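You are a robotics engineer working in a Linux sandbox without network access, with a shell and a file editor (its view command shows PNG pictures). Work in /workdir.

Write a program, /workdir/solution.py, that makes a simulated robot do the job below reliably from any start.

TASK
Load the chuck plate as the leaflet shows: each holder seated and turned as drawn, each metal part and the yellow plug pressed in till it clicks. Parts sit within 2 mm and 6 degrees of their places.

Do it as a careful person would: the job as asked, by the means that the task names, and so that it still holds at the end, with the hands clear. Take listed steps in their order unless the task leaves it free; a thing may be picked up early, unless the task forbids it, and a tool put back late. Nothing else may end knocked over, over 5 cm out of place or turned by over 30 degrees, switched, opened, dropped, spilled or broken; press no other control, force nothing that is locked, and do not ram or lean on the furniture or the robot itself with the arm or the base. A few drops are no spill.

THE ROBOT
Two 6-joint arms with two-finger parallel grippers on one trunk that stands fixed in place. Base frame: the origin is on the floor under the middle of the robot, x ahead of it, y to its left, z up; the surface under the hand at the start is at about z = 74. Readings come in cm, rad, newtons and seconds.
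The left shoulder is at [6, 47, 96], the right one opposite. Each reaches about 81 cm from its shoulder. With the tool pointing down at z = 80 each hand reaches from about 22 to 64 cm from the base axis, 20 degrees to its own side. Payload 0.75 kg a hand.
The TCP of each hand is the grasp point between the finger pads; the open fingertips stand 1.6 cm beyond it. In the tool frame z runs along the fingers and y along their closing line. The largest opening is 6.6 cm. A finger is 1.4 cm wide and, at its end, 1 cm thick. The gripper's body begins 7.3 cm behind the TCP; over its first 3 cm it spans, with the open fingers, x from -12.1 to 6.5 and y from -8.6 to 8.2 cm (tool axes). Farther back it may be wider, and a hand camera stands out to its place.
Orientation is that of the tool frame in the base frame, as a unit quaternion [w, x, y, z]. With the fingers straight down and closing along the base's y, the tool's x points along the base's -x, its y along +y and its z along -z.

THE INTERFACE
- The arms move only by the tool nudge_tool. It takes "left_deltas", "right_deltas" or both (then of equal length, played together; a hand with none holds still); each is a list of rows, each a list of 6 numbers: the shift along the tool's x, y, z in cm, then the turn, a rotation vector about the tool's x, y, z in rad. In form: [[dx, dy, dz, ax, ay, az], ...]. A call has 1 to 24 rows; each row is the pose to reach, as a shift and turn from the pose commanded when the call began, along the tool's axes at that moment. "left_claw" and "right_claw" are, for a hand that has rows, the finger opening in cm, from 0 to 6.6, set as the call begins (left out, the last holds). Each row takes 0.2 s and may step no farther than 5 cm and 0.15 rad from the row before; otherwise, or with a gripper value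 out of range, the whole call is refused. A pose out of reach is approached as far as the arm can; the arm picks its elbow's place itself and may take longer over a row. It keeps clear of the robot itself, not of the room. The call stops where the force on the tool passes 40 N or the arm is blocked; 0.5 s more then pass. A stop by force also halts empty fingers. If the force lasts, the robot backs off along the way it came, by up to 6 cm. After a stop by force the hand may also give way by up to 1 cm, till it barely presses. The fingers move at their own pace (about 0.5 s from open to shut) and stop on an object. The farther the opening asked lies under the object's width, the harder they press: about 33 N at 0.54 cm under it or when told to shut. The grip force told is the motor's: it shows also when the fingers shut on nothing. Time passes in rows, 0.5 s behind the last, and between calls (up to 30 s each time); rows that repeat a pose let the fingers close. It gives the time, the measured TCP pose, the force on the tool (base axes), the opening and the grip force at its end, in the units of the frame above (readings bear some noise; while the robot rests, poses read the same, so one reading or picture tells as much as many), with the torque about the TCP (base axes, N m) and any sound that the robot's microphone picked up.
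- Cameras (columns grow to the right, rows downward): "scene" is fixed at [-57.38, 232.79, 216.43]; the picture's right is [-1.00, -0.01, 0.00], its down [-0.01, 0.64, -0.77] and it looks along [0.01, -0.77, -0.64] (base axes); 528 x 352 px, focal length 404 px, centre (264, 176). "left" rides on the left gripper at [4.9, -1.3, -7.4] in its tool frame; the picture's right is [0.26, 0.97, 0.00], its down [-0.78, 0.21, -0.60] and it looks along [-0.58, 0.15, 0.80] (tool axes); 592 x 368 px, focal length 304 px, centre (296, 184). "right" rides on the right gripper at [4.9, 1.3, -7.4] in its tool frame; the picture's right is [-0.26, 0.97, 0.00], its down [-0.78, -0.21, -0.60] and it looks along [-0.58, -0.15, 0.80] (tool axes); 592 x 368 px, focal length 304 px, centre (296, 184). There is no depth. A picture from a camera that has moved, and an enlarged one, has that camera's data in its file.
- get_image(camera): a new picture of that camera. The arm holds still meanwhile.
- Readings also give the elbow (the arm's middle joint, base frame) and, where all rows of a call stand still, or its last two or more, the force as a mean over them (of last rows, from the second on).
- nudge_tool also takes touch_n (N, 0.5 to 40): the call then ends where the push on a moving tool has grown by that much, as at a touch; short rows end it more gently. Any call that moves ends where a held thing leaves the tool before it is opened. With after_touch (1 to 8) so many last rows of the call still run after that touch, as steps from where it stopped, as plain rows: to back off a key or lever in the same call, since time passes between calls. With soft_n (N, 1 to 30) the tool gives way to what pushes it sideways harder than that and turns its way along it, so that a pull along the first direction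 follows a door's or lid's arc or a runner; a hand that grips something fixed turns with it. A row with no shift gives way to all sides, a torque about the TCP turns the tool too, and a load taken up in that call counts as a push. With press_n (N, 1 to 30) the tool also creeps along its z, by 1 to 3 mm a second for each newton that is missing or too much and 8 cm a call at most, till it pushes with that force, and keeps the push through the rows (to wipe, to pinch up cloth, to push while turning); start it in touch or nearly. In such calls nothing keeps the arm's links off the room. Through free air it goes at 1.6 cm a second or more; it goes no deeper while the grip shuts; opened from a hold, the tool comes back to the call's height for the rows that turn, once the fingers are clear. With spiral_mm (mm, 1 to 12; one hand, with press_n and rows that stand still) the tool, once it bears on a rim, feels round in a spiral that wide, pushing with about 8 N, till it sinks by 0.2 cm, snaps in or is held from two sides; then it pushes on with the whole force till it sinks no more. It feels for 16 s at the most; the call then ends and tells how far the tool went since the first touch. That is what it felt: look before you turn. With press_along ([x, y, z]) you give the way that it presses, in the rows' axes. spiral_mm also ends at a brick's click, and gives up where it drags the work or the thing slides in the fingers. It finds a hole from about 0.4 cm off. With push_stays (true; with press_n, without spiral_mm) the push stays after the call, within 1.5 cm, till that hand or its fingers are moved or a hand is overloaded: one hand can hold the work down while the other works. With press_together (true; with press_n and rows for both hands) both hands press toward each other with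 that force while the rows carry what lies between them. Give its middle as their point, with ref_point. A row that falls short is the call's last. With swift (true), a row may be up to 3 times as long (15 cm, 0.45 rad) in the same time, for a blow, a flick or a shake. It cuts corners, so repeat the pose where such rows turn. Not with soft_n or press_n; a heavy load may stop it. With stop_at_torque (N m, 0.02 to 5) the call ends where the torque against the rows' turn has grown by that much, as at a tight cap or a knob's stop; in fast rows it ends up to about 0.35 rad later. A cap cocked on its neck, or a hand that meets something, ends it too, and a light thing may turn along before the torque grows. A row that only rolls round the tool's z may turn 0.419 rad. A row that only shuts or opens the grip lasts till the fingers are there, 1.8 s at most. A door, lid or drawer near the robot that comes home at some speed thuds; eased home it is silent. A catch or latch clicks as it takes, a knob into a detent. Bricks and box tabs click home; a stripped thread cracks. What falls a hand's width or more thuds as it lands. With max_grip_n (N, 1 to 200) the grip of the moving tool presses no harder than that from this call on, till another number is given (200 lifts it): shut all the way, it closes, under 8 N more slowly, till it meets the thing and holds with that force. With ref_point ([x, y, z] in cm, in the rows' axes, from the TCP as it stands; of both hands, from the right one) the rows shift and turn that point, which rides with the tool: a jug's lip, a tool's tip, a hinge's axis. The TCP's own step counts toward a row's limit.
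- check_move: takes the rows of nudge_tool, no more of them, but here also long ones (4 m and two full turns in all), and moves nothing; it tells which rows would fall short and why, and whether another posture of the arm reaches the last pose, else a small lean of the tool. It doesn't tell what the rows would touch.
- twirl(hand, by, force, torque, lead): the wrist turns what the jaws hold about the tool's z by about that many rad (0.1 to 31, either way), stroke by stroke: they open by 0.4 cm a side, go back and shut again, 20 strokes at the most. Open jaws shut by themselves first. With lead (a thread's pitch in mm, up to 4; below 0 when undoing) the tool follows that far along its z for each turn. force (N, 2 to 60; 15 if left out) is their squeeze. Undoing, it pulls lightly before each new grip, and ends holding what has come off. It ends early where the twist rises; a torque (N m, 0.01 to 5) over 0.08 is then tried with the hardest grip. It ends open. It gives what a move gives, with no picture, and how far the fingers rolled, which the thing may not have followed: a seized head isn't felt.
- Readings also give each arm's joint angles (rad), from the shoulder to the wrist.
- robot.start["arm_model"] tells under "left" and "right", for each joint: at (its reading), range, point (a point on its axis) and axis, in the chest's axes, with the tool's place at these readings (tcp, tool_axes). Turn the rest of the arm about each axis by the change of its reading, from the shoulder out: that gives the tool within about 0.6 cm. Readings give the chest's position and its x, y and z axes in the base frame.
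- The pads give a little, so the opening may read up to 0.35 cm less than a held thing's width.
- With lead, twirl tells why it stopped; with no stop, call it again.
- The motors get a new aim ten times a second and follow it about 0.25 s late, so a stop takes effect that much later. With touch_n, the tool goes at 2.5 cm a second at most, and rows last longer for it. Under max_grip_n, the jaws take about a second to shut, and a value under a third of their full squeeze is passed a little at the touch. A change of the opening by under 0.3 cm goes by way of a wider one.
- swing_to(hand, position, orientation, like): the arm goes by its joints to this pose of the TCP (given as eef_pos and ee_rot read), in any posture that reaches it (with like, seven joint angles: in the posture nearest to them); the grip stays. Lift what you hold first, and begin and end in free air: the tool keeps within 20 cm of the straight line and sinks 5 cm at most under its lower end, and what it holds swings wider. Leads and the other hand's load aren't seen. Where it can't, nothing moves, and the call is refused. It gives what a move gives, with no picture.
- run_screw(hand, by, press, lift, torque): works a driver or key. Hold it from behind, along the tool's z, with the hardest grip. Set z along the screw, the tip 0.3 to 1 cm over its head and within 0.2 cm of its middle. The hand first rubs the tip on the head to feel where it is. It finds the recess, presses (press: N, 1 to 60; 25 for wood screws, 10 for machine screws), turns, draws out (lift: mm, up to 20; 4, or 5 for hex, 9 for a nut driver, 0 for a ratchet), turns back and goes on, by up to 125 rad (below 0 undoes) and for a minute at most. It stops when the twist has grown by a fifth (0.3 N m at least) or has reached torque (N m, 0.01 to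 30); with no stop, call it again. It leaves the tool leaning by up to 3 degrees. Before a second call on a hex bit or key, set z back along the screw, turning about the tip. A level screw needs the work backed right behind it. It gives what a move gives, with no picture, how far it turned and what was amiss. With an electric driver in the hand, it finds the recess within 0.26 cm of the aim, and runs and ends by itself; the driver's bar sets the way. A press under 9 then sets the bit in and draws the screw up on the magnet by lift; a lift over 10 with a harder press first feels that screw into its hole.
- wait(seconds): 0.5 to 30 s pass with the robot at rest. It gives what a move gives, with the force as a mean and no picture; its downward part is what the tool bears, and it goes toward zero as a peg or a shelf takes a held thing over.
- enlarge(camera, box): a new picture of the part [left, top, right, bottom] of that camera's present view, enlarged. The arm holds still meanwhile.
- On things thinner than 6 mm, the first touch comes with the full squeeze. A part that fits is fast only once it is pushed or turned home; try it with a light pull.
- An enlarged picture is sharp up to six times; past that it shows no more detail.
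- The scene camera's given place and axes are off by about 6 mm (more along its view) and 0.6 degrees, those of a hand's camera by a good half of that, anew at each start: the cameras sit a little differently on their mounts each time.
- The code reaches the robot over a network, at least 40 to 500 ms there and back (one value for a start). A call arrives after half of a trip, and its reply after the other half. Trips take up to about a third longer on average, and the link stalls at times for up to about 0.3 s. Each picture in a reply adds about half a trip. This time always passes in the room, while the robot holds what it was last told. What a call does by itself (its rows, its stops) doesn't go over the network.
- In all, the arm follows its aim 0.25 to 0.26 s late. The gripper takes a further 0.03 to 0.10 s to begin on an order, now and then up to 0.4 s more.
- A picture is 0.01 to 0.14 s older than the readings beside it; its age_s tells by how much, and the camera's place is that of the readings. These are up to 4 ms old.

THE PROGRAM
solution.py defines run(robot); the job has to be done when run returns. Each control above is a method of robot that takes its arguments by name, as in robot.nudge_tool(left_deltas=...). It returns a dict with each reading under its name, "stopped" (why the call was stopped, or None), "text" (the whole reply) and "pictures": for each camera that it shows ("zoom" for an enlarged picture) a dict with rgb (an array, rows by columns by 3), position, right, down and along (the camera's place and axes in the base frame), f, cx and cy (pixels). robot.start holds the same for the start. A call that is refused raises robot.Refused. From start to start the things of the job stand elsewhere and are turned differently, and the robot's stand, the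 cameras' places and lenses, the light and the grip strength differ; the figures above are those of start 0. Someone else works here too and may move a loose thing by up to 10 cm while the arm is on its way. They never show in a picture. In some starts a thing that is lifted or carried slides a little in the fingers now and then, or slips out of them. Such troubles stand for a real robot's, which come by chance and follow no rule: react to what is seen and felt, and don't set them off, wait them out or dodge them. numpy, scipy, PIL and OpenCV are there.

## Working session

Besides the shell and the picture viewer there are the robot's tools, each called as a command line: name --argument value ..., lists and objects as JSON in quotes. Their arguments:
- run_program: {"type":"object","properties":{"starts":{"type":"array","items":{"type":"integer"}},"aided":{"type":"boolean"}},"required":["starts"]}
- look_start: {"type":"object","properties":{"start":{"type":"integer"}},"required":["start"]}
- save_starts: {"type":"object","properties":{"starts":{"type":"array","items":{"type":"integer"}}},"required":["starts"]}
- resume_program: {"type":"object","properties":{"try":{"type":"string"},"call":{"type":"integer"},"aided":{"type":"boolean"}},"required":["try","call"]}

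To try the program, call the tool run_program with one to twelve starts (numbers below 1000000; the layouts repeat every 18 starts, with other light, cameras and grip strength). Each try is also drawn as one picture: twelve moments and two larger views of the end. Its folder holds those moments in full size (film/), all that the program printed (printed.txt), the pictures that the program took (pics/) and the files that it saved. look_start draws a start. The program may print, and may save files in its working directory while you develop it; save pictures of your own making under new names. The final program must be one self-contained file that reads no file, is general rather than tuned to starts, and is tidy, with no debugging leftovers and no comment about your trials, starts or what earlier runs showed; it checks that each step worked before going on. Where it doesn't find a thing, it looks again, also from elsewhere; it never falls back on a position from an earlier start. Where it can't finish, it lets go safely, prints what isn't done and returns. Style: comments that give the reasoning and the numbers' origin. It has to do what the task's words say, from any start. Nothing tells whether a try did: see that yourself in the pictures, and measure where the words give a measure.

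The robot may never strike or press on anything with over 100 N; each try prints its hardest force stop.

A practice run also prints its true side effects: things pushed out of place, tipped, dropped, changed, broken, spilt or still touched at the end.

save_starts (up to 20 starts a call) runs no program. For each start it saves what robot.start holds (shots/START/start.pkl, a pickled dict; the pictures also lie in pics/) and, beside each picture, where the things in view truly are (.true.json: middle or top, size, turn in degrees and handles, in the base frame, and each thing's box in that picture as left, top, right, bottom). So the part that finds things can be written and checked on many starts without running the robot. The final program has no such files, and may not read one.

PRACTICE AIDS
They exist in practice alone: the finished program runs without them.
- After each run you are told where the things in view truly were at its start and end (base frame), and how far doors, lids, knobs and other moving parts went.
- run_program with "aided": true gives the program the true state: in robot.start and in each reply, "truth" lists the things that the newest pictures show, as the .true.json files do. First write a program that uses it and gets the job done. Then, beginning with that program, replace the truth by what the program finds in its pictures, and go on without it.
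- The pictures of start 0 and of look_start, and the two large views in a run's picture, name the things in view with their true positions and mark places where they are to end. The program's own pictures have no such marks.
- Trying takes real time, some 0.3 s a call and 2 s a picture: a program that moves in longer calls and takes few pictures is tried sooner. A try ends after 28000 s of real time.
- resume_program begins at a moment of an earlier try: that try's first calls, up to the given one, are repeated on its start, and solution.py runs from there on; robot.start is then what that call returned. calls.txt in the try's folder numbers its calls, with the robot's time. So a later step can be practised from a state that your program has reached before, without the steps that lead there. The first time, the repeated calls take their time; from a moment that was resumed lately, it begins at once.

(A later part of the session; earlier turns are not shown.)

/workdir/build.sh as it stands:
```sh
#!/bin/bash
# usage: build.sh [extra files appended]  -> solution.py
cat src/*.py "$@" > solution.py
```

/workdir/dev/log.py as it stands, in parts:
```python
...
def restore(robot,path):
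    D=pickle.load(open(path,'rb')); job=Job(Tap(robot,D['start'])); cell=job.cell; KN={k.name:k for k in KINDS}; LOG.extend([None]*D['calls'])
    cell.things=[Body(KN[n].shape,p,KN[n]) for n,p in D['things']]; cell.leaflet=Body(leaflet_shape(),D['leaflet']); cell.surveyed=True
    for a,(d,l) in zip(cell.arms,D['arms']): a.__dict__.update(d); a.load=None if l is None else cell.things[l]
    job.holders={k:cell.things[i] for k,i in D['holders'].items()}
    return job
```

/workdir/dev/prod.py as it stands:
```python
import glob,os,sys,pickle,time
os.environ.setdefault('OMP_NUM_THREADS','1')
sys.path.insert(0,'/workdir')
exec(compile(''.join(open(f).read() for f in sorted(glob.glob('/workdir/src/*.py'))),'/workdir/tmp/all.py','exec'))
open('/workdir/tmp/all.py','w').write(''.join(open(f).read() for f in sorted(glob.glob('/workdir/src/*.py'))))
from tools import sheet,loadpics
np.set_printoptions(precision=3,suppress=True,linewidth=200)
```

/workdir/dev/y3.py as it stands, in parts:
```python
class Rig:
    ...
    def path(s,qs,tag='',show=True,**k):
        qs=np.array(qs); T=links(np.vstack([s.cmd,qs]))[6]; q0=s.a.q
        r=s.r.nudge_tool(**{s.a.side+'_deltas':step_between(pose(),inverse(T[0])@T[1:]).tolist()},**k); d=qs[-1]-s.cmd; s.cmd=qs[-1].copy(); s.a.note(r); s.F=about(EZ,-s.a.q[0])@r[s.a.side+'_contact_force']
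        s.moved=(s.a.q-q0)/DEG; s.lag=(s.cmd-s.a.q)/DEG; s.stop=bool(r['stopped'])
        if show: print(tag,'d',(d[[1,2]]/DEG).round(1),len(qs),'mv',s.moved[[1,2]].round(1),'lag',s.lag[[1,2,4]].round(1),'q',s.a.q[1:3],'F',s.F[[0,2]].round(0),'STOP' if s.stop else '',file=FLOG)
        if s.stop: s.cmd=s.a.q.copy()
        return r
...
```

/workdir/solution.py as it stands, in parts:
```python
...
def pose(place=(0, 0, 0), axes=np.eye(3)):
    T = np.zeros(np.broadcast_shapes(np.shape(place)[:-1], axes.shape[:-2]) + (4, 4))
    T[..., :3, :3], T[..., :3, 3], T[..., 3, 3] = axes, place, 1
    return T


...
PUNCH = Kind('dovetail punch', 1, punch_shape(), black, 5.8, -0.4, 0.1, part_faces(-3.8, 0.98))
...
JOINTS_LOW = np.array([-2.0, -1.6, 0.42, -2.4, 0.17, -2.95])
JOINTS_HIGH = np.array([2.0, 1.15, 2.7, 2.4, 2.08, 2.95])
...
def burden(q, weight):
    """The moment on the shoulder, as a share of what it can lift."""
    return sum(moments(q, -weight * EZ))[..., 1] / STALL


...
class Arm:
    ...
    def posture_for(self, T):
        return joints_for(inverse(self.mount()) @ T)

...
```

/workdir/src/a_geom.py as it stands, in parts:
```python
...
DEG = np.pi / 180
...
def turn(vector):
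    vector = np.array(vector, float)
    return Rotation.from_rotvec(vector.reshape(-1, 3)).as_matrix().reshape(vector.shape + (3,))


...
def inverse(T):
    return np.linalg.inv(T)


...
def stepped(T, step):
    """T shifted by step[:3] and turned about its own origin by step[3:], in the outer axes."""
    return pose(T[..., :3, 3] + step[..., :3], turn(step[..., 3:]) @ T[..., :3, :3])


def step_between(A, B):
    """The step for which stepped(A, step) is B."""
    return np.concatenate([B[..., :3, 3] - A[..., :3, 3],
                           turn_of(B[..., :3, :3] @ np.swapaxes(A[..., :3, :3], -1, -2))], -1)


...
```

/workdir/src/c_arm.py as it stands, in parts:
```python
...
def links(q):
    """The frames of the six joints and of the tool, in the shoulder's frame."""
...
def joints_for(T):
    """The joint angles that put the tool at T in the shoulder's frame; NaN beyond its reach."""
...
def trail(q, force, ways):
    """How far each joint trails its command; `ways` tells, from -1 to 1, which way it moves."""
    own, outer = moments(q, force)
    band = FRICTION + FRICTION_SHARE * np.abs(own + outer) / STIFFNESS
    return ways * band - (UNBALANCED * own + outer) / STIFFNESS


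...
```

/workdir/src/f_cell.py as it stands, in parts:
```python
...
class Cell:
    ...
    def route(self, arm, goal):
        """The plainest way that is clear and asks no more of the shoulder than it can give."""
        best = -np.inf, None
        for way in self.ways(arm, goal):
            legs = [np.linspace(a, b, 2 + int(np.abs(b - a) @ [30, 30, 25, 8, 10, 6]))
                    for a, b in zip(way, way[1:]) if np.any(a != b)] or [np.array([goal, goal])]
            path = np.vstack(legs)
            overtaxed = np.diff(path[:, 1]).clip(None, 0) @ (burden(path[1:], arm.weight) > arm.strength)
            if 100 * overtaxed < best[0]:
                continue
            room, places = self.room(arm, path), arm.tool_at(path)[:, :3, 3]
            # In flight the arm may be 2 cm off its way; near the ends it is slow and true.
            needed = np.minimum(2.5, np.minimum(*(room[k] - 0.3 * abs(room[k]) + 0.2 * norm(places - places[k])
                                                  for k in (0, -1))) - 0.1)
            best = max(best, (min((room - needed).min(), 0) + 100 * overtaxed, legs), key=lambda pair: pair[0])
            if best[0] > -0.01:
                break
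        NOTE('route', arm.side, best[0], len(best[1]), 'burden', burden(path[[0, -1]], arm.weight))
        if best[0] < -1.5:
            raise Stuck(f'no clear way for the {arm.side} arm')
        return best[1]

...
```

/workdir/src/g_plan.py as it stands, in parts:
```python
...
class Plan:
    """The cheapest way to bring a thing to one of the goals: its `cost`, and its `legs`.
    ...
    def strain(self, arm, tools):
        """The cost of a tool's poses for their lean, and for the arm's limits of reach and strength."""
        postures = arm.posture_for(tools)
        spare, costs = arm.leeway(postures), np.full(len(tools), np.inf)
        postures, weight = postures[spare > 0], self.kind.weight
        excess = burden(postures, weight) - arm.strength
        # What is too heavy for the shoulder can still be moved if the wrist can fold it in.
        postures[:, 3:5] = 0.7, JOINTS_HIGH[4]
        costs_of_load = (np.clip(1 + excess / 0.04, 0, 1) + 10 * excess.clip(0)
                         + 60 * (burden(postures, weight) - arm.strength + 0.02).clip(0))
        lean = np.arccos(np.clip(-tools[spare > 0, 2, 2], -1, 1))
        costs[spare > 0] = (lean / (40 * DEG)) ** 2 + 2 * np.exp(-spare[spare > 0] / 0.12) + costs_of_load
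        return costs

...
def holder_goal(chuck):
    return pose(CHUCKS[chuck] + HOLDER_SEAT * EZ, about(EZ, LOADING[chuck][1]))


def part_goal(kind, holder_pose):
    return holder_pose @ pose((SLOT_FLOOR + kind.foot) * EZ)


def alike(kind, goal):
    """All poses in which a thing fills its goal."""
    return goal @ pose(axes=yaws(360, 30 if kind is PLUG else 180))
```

resume_program --try "020_start1" --call 113

```text
start 1: the program crashed; ended at 330 s after 11 calls; force stops 0; side effects: load punch is still touched; picture: runs/022_start1/film.png
truly, at the start (base frame, cm): sprung holder middle [57.8, 14.2, 79.0], turned -4.0 degrees; sprung holder middle [58.9, 5.7, 79.0], turned 56.0 degrees; sprung holder middle [60.6, 28.7, 79.0], turned -107.0 degrees; slit block middle [61.2, -21.1, 79.1], turned 143.0 degrees; brass comb middle [52.2, -21.5, 78.3], turned -108.0 degrees; dovetail punch middle [47.0, -5.7, 78.8], turned 74.0 degrees; blanking plug middle [33.8, -31.4, 76.0], turned -38.0 degrees; chuck plate middle [35.7, 5.0, 77.9], turned -90.0 degrees; chuck kit board middle [42.0, 3.0, 76.9], turned -90.0 degrees
truly, at the end (base frame, cm): sprung holder middle [36.5, 18.5, 80.8], turned -180.0 degrees; sprung holder middle [36.5, -8.5, 80.8], turned 0.0 degrees; sprung holder middle [36.5, 9.5, 80.8], turned -90.0 degrees; slit block middle [61.2, -21.1, 79.1], turned 143.0 degrees; brass comb middle [52.2, -21.5, 78.3], turned -108.0 degrees; dovetail punch middle [47.2, -5.5, 85.7], turned 73.0 degrees; blanking plug middle [33.8, -31.4, 76.0], turned -38.0 degrees; chuck kit board middle [42.0, 3.0, 76.9], turned -90.0 degrees; chuck plate middle [35.7, 5.0, 77.9], turned -90.0 degrees; chuck plate leaflet middle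 [78.4, -3.8, 87.3], turned -94.0 degrees; red parts case middle [48.0, -45.5, 74.8], turned 7.0 degrees; blue parts case middle [34.0, -46.0, 74.8], turned -8.0 degrees
truly, parts that move: brown mailer left inner wall turns from 90 (shut) to 0 (open) degrees: 0 at the start, 0 to 0 on the way, 0 at the end; brown mailer left wall top turns from 90 (shut) to 0 (open) degrees: 0 at the start, 0 to 0 on the way, 0 at the end; brown mailer left outer wall turns from 90 (shut) to 0 (open) degrees: -0 at the start, -0 to -0 on the way, -0 at the end; brown mailer left front ear turns from 90 (shut) to 0 (open) degrees: -0 at the start, -0 to -0 on the way, -0 at the end; brown mailer left back ear turns from 90 (shut) to 0 (open) degrees: 0 at the start, 0 to 0 on the way, 0 at the end
Traceback (most recent call last):
  File "solution.py", line 1846, in run
    job.take(arm,th,G,w); job.hover(arm,site,3.2); checkpoint(job,'part')
                          ~~~~~~~~~^^^^^^^^^^^^^^
  File "solution.py", line 1771, in hover
    cell.travel(arm, arm.posture_for(raised(site, height + 2) @ inverse(arm.in_hand)))
    ~~~~~~~~~~~^^^^^^^^^^^^^^^^^^^^^^^^^^^^^^^^^^^^^^^^^^^^^^^^^^^^^^^^^^^^^^^^^^^^^^^
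  File "solution.py", line 1294, in travel
    for leg in self.route(arm, goal):
               ~~~~~~~~~~^^^^^^^^^^^
  File "solution.py", line 1288, in route
    raise Stuck(f'no clear way for the {arm.side} arm')
<run_path>.Stuck: no clear way for the right arm
```

```bash
cd /workdir; cat runs/022_start1/trace.txt | grep -v " reg \| refit " | cut -c1-170
```

```text
#113 grasp right 2.55 [[ 0.    1.    0.  ]
 [ 0.98 -0.    0.17]
 [ 0.17  0.   -0.98]]
#113 route left 0.00 1 burden [0.7  0.22]
#114    mv l 14 t306 q [0.2  1.51 1.17] off [-0.02 0.13 0.10|0.1 -0.1 0.0] F [14. -0.  1.] b0.51 w 6.60 
#115    mv l 14 t310 q [-0.35  1.84  1.58] off [0.04 -0.01 0.13|-0.0 0.1 -0.1] F [ 9. -0.  4.] b0.22 w 6.60 
#115 route right 0.00 1 burden [0.22 0.74]
#116    mv r 18 t314 q [0.25 1.39 1.43] off [0.09 -0.06 -0.06|-0.0 -0.2 -0.4] F [-11.   0.  -3.] b0.52 w 4.82 
#117    mv r 18 t318 q [0.84 0.92 1.28] off [0.08 0.22 0.36|0.3 -0.5 0.0] F [-8.  1.  3.] b0.74 w 4.82 
#118 tool err [0.06 -0.18 -6.35|0.2 0.3 0.0]
#119    mv r 9 t321 q [0.89 0.96 1.2 ] off [-0.18 0.08 0.06|0.3 0.2 0.1] F [2. 1. 4.] b0.75 w 4.82 
#120 tool err [-0.18 -0.04 -2.58|-0.3 -0.3 -0.4]
#121    mv r 7 t323 q [0.93 0.97 1.14] off [-0.06 -0.01 -0.06|-0.2 -0.1 0.0] F [0. 0. 4.] b0.75 w 4.82 
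#121 tool err [-0.07 0.02 0.05|-0.1 0.2 -0.0]
#122    mv r 1 t325 q [0.93 0.97 1.14] off [-0.06 -0.05 -0.05|-0.0 0.2 0.1] F [2. 0. 0.] b0.75 w 2.54 [0. 0. 0.]
#123    mv r 21 t329 q [0.92 0.74 1.43] off [0.22 0.19 0.86|0.4 -0.6 -0.1] F [-16.  -1.  -7.] b1.05 w 2.57 
#124 in hand 2.57 [0.10 -0.02 -0.07|-0.5 0.1 0.7]
#124 route right -3.43 6 burden [1.05 0.83]
```

```bash
cd /workdir; python3 - <<'E'
s=open('src/g_plan.py').read()
s=s.replace('''        postures[:, 3:5] = 0.7, JOINTS_HIGH[4]
''','''        postures[:, 2:5] = np.maximum(postures[:, 2:3] - 0.3, JOINTS_LOW[2]) * [1, 0, 0] + [0, 0.7, JOINTS_HIGH[4]]
''')
s=s.replace("arm.strength + 0.02).clip(0))","arm.strength + 0.01).clip(0))")
open('src/g_plan.py','w').write(s)
s=open('src/f_cell.py').read()
s=s.replace('''            overtaxed = np.diff(path[:, 1]).clip(None, 0) @ (burden(path[1:], arm.weight) > arm.strength)
            if 100 * overtaxed < best[0]:
''','''            rising = np.diff(path[:, 1]) < -1e-3
            overtaxed = 30 * (burden(path[:-1][rising], arm.weight) - arm.strength).max(initial=0)
            if -overtaxed < best[0]:
''')
s=s.replace("min((room - needed).min(), 0) + 100 * overtaxed","min((room - needed).min(), 0) - overtaxed")
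open('src/f_cell.py','w').write(s)
E
./build.sh dev/log.py dev/y2.py; python3 - <<'E'
import os; os.chdir('/workdir/tmp')
exec(open('/workdir/solution.py').read())
class R: Refused=None
job=restore(R,'/workdir/runs/020_start1/cp_holders.pkl'); cell=job.cell
th=[b for b in cell.things if b.kind is PUNCH][0]; p=Plan(cell,th,alike(PUNCH,part_goal(PUNCH,holder_goal(4)))); print(p.cost)
for a,G,w,site,_ in p.legs:
    for T in (th.pose@G,site@G): q=a.posture_for(T); print(a.side,w,q,burden(q,5.8),T[:3,2])
E
```

```text
9.644409
right 2.55 [ 0.83  0.93  0.96 -0.17  1.18 -1.95] 1.042755246887867 [ 0.17 -0.05 -0.98]
right 2.55 [0.84 0.45 1.54 0.14 1.02 2.36] 0.8356091359944589 [ 0.    0.17 -0.98]
```

resume_program --try "020_start1" --call 113

```text
start 1: the program crashed; ended at 365 s after 20 calls; force stops 3, the hardest at 40 N; side effects: load punch is still touched; picture: runs/023_start1/film.png
truly, at the start (base frame, cm): sprung holder middle [57.8, 14.2, 79.0], turned -4.0 degrees; sprung holder middle [58.9, 5.7, 79.0], turned 56.0 degrees; sprung holder middle [60.6, 28.7, 79.0], turned -107.0 degrees; slit block middle [61.2, -21.1, 79.1], turned 143.0 degrees; brass comb middle [52.2, -21.5, 78.3], turned -108.0 degrees; dovetail punch middle [47.0, -5.7, 78.8], turned 74.0 degrees; blanking plug middle [33.8, -31.4, 76.0], turned -38.0 degrees; chuck plate middle [35.7, 5.0, 77.9], turned -90.0 degrees; chuck kit board middle [42.0, 3.0, 76.9], turned -90.0 degrees
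truly, at the end (base frame, cm): sprung holder middle [36.5, 18.5, 80.8], turned -180.0 degrees; sprung holder middle [36.5, -8.5, 80.8], turned 0.0 degrees; sprung holder middle [36.5, 9.5, 80.8], turned -90.0 degrees; slit block middle [61.2, -21.1, 79.1], turned 143.0 degrees; brass comb middle [52.2, -21.5, 78.3], turned -108.0 degrees; dovetail punch middle [26.8, 7.5, 104.6], turned 73.0 degrees; blanking plug middle [33.8, -31.4, 76.0], turned -38.0 degrees; chuck plate middle [35.7, 5.0, 77.9], turned -90.0 degrees; chuck kit board middle [42.0, 3.0, 76.9], turned -90.0 degrees
truly, parts that move: brown mailer left inner wall turns from 90 (shut) to 0 (open) degrees: 0 at the start, 0 to 0 on the way, 0 at the end; brown mailer left wall top turns from 90 (shut) to 0 (open) degrees: 0 at the start, 0 to 0 on the way, 0 at the end; brown mailer left outer wall turns from 90 (shut) to 0 (open) degrees: -0 at the start, -0 to -0 on the way, -0 at the end; brown mailer left front ear turns from 90 (shut) to 0 (open) degrees: -0 at the start, -0 to -0 on the way, -0 at the end; brown mailer left back ear turns from 90 (shut) to 0 (open) degrees: 0 at the start, 0 to 0 on the way, 0 at the end
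Traceback (most recent call last):
  File "solution.py", line 1847, in run
    job.take(arm,th,G,w); job.hover(arm,site,3.2); checkpoint(job,'part')
                          ~~~~~~~~~^^^^^^^^^^^^^^
  File "solution.py", line 1772, in hover
    cell.travel(arm, arm.posture_for(raised(site, height + 2) @ inverse(arm.in_hand)))
    ~~~~~~~~~~~^^^^^^^^^^^^^^^^^^^^^^^^^^^^^^^^^^^^^^^^^^^^^^^^^^^^^^^^^^^^^^^^^^^^^^^
  File "solution.py", line 1302, in travel
    raise trouble
  File "solution.py", line 1297, in travel
    self.follow(arm, leg, pace, **options)
    ~~~~~~~~~~~^^^^^^^^^^^^^^^^^^^^^^^^^^^
  File "solution.py", line 1244, in follow
    raise Stopped(f'the {arm.side} arm was stopped: {reply["stopped"]}')
<run_path>.Stopped: the right arm was stopped: stopped in row 3 (right hand): the force on the tool passed its limit at 40 N (the readings are from after the stop); the commanded pose is now the measured one
```

```bash
cd /workdir; cat runs/023_start1/trace.txt | grep -v " reg \| refit " | cut -c1-170 | tail -n +12
```

```text
#120 tool err [-0.10 0.14 -2.53|0.4 -0.2 0.5]
#121    mv r 6 t323 q [0.94 0.95 1.16] off [-0.08 0.10 0.10|0.0 -0.0 0.1] F [-15.  -0.   4.] b0.75 w 4.80 
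#121 tool err [-0.09 -0.08 -0.13|0.1 -0.0 -0.1]
#122    mv r 1 t324 q [0.94 0.95 1.16] off [0.00 0.09 0.07|0.1 -0.0 0.1] F [-7. -0.  5.] b0.75 w 2.56 [0. 0. 0.]
#123    mv r 22 t330 q [0.93 0.72 1.44] off [0.22 0.20 0.81|0.5 -0.6 -0.2] F [ 3.  1. -4.] b1.06 w 2.56 
#124 in hand 2.56 [0.09 0.03 -0.05|0.1 -0.6 -0.1]
#124 route right -0.55 6 burden [1.06 0.82]
#125    mv r 14 t337 q [0.93 0.39 1.45] off [0.13 0.06 1.46|1.2 -1.0 -0.1] F [-22.  -0. -10.] b1.10 w 2.56 
#126    mv r 13 t340 q [0.96 0.41 1.44] off [0.02 0.15 -1.79|-1.1 1.0 -0.1] F [ 9. -0. -3.] b1.10 w 2.56 
#127   TEXT stopped in row 3 (right hand): the force on the tool passed its limit at 40 N (the readings are from after the stop); the commanded pose is now the measured o
#127    mv r 13 t342 q [0.98 0.43 1.44] off [7.75 -3.67 -14.37|-31.3 -25.8 -10.1] F [ 2. -1. -2.] b1.10 w 2.56 
#127 STOPPED the right arm was stopped: stopped in row 3 (right hand): the force on the tool passed its limit at 40 N (the readings are from after the stop); the commande
#127 route right -0.94 6 burden [1.1  0.82]
#128    mv r 13 t349 q [0.98 0.49 1.41] off [0.07 -0.07 -2.56|-1.6 1.0 -0.1] F [-1.  1. -8.] b1.10 w 2.56 
#129    mv r 13 t352 q [0.98 0.41 1.44] off [-0.04 0.00 -0.14|-0.2 0.1 0.2] F [34. -0. -4.] b1.09 w 2.56 
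#130   TEXT stopped in row 4 (right hand): the force on the tool passed its limit at 40 N (the readings are from after the stop); the commanded pose is now the measured o
#130    mv r 22 t353 q [0.98 0.45 1.45] off [6.02 10.83 -0.35|9.2 -1.5 -34.3] F [-23.  -1.  -8.] b1.09 w 2.56 
#130 STOPPED the right arm was stopped: stopped in row 4 (right hand): the force on the tool passed its limit at 40 N (the readings are from after the stop); the commande
#130 route right -1.00 6 burden [1.09 0.82]
#131    mv r 8 t359 q [0.98 0.41 1.44] off [0.12 0.11 0.29|0.7 -0.3 -0.4] F [23. -0. -5.] b1.09 w 2.56 
#132    mv r 20 t364 q [1.   0.41 1.77] off [0.04 0.11 -0.55|-0.5 1.2 0.0] F [21.  1. -5.] b1.04 w 2.56 
#133   TEXT stopped in row 3 (right hand): the force on the tool passed its limit at 40 N (the readings are from after the stop); the commanded pose is now the measured o
#133    mv r 20 t365 q [1.   0.44 1.77] off [2.25 5.86 -1.20|4.0 -0.6 -16.9] F [-20.   0.  -8.] b1.04 w 2.56 
#133 STOPPED the right arm was stopped: stopped in row 3 (right hand): the force on the tool passed its limit at 40 N (the readings are from after the stop); the commande
```

```bash
cd /workdir; cat > dev/o4.py <<'E'
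exec(open('dev/prod.py').read())
def chain(M):
    out={}
    for side in ('left','right'):
        true=None; rec=[]
        for m in M:
            if m['side']!=side: continue
            true=m['cmd'] if true is None else true@inverse(prev)@m['cmd']
            tr=trail(m['wanted'][-1],m['force'],m['ways']); s=step_between(m['cmd'],links(m['q']+tr)[6]); prev=m['cmd']
            if m['stop']: break
            if m['push'] is None: g=m['doubt']/(m['doubt']+1); prev=stepped(m['cmd'],g*s)
            rec.append((m,true,tr))
        out[side]=rec
    return out
M=pickle.load(open('runs/020_start1/moves.pkl','rb'))[0]+pickle.load(open('runs/023_start1/moves.pkl','rb'))[0]
from scipy.optimize import least_squares
for side,rec in chain(M).items():
    fr=[r for r in rec if r[0]['push'] is None and r[0]['load'] is None]
    C=np.array([r[1] for r in fr]); Q=np.array([r[0]['q']+r[2] for r in fr])
    x=least_squares(lambda x:(joints_for(pose(x[:3],turn(x[3:]))@C)-Q).ravel(),np.zeros(6)).x; E=pose(x[:3],turn(x[3:])); print(side,x, 'rms',((joints_for(E@C)-Q)/DEG).std(0))
    for m,T,tr in rec:
        if m['load'] and m['push'] is None: print(m['n'],m['load'][-5:],'q',m['q'][[1,2,4]].round(2),'ways',m['ways'].round(0),'lag',((joints_for(E@T)-m['q'])/DEG).round(1)[1:5],'model',(tr/DEG).round(1)[1:5],'odo',((joints_for(E@T)-joints_for(m['cmd']))/DEG).round(1)[1:5])
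E
python3 dev/o4.py
```

```text
left [ 0.091  0.042 -0.152  0.004 -0.008 -0.001] rms [0.098 0.195 0.32  0.208 0.238 0.288]
48 older q [0.72 1.1  1.11] ways [-0. -1. -1. -1.  1.  1.] lag [-2.6 -1.7  0.   0.3] model [-2.7 -1.1 -0.  -0. ] odo [-0.1  0.1 -0.  -0.2]
50 older q [0.6  1.1  1.23] ways [ 0. -1. -0. -0.  1.  0.] lag [-3.1 -0.7  0.1  0. ] model [-2.6 -0.8  0.1 -0. ] odo [-0.  -0.   0.  -0.1]
51 older q [0.44 1.48 1.1 ] ways [-1. -1.  1.  1. -1. -1.] lag [-2.8  0.4  0.6 -0.6] model [-2.3 -0.3  0.4 -0.3] odo [-0.  -0.2  0.1  0.1]
53 older q [0.45 1.52 1.04] ways [ 1.  1.  1. -1. -1. -1.] lag [-0.8  0.2  0.2 -0.8] model [-0.5 -0.3  0.1 -0.3] odo [-0.2  0.1  0.1 -0. ]
68 older q [1.03 0.61 1.37] ways [ 1. -0. -1. -1.  1. -1.] lag [-1.6 -1.3 -0.4  0.3] model [-1.9 -1.1 -0.4  0.1] odo [ 0.  -0.  -0.   0.1]
69 older q [1.04 0.51 1.47] ways [ 1.  1. -1. -0.  1. -1.] lag [-1.2 -0.6 -0.5 -0.1] model [-0.8 -1.1 -0.3  0.1] odo [ 0.1 -0.1 -0.   0.2]
71 older q [1.06 0.43 1.5 ] ways [ 0. -0. -1.  1. -0. -1.] lag [-3.   2.7  0.4 -1.7] model [-1.9 -1.1  0.2 -0.1] odo [-0.   0.1 -0.1  0.1]
72 older q [1.06 0.48 1.59] ways [-1. -1.  1.  1.  1. -0.] lag [-4.   1.9  0.2 -1. ] model [-2.9 -0.3  0.2  0.2] odo [-0.2  1.  -0.  -0.3]
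73 older q [0.68 0.87 1.56] ways [ 1. -1.  1. -0. -1.  0.] lag [-2.8 -0.2 -0.1  0.3] model [-2.6 -0.3  0.1 -0.2] odo [-0.1  0.5 -0.  -0.1]
74 older q [0.06 1.47 1.59] ways [-1. -1.  1. -1.  1.  1.] lag [-2.1  0.3 -0.  -0.3] model [-1.8 -0.3 -0.   0.1] odo [ 0.1 -0.1 -0.   0.4]
75 older q [0.05 1.48 1.67] ways [-1. -1.  1.  1.  1.  1.] lag [-1.8 -0.2  0.3  0.3] model [-1.8 -0.3  0.3  0.2] odo [-0.1  0.2 -0.   0.1]
76 older q [0.05 1.48 1.76] ways [-1.  1. -1.  1.  1.  1.] lag [-0.6 -0.5  0.4  0.1] model [-0.5 -0.9  0.4  0.3] odo [-0.1  0.1 -0.1  0.1]
77 older q [0.05 1.48 1.86] ways [-1. -1.  1.  1.  1.  1.] lag [-1.7  0.1  0.4  0. ] model [-1.7 -0.2  0.5  0.4] odo [-0.1  0.2 -0.1 -0. ]
78 older q [0.45 1.49 1.44] ways [ 0.  1.  1. -1. -1. -1.] lag [-0.4 -0.3  0.3  0.2] model [-0.5 -0.2  0.2  0.1] odo [ 0.   0.2 -0.1 -0.1]
80 older q [0.48 1.51 1.41] ways [-1.  1.  1.  1. -1. -1.] lag [-0.4 -0.1  0.5 -0.1] model [-0.5 -0.2  0.5  0.1] odo [ 0.   0.1 -0.  -0. ]
96 older q [0.96 0.81 0.88] ways [-1.  0. -1. -1.  1.  1.] lag [-1.9 -0.5  0.2 -0.4] model [-1.9 -1.2  0.  -0.3] odo [-0.   0.5  0.2 -0.2]
97 older q [0.97 0.7  1.01] ways [-1.  1. -1. -1.  1.  1.] lag [-1.5 -0.   0.4 -0.5] model [-0.8 -1.2  0.  -0.2] odo [-0.   0.7  0.2 -0.2]
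99 older q [0.96 0.54 1.01] ways [ 0.  0. -1. -0. -0.  0.] lag [-1.8 -0.1  0.1 -0.9] model [-1.9 -1.3  0.1 -0.6] odo [-0.3  1.   0.2 -0.3]
100 older q [0.97 0.57 1.  ] ways [ 1.  1.  1. -1.  0.  1.] lag [-1.1 -0.5 -0.4 -0.4] model [-0.9 -0.4 -0.1 -0.5] odo [-0.2  1.1  0.1 -0.3]
101 older q [0.96 0.55 1.56] ways [-1. -1. -1. -1.  1.  1.] lag [-2.8 -0.4 -0.   0.5] model [-2.8 -0.9 -0.   0.1] odo [-0.2  0.7 -0.  -0.1]
102 older q [0.62 1.   1.59] ways [-0. -1.  1.  1.  1. -1.] lag [-3.   0.6  0.  -0.2] model [-2.5 -0.3  0.2  0.2] odo [0.1 0.1 0.  0.3]
103 older q [0.61 1.01 1.08] ways [-1. -1.  1. -1. -1.  1.] lag [-2.7 -0.6 -0.7 -0.5] model [-2.3 -0.6 -0.4 -0.7] odo [-0.1  0.3 -0.2  0.1]
104 older q [0.75 1.   0.93] ways [-0.  1. -1. -1. -1.  1.] lag [-0.6 -0.6 -0.4 -0.8] model [-0.8 -1.2 -0.4 -0.6] odo [-0.3  0.4 -0.2  0. ]
106 older q [0.78 1.05 0.87] ways [ 1.  1.  1. -1. -1.  1.] lag [-0.9  0.  -0.3 -0.4] model [-0.8 -0.4 -0.4 -0.6] odo [-0.2  0.5 -0.2 -0. ]
right [ 0.066 -0.014  0.034  0.003 -0.004  0.   ] rms [0.108 0.176 0.342 0.157 0.197 0.209]
123 punch q [0.93 0.72 1.44] ways [ 1. -0. -1. -1.  1. -1.] lag [-1.9 -0.3 -0.3 -0.3] model [-2.2 -1.3 -0.4  0.1] odo [ 0.1 -0.   0.   0.1]
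125 punch q [0.93 0.39 1.45] ways [ 0. -0. -1.  0.  0.  0.] lag [-2.   0.6 -0.2 -1.2] model [-2.6 -1.4 -0.2 -0.5] odo [ 0.1  0.4  0.1 -0.1]
126 punch q [0.96 0.41 1.44] ways [ 1.  1.  1.  1. -1. -1.] lag [-2.5  0.5  1.2 -0.8] model [-1.  -0.5  1.1 -0.7] odo [ 0.3  0.9  0.1 -0.2]
```

```bash
cd /workdir; ls; wc -l src/*.py dev/*.py; cat build.sh
```

```text
build.sh
dev
pics
runs
shots
solution.py
src
start0
tmp
tools.py
    82 src/a_geom.py
   337 src/b_shapes.py
   290 src/c_arm.py
   214 src/d_vision.py
   211 src/e_search.py
   353 src/f_cell.py
   230 src/g_plan.py
    78 src/h_job.py
   235 dev/b_shapes_param.py
    13 dev/d1.py
    21 dev/d2.py
    18 dev/d3.py
    27 dev/data.py
    16 dev/e1.py
    16 dev/e2.py
    22 dev/e3.py
    17 dev/f1.py
    16 dev/fr.py
    58 dev/kin0.py
     9 dev/lay.py
    37 dev/lib0.py
    43 dev/log.py
    55 dev/m2.py
    30 dev/m3.py
    32 dev/m_static.py
    18 dev/m_static2.py
   133 dev/meas.py
    22 dev/o1.py
    23 dev/o2.py
    31 dev/o3.py
    22 dev/o4.py
    29 dev/p1.py
    24 dev/p2.py
    31 dev/p3.py
    37 dev/p4.py
     7 dev/prod.py
     9 dev/v0.py
     7 dev/v1.py
    13 dev/v2.py
    13 dev/v3.py
    29 dev/x1.py
    31 dev/x2.py
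    19 dev/x3.py
    12 dev/x4.py
    36 dev/y0.py
    11 dev/y1.py
    19 dev/y2.py
    11 dev/y3.py
  3047 total
#!/bin/bash
# usage: build.sh [extra files appended]  -> solution.py
cat src/*.py "$@" > solution.py
```

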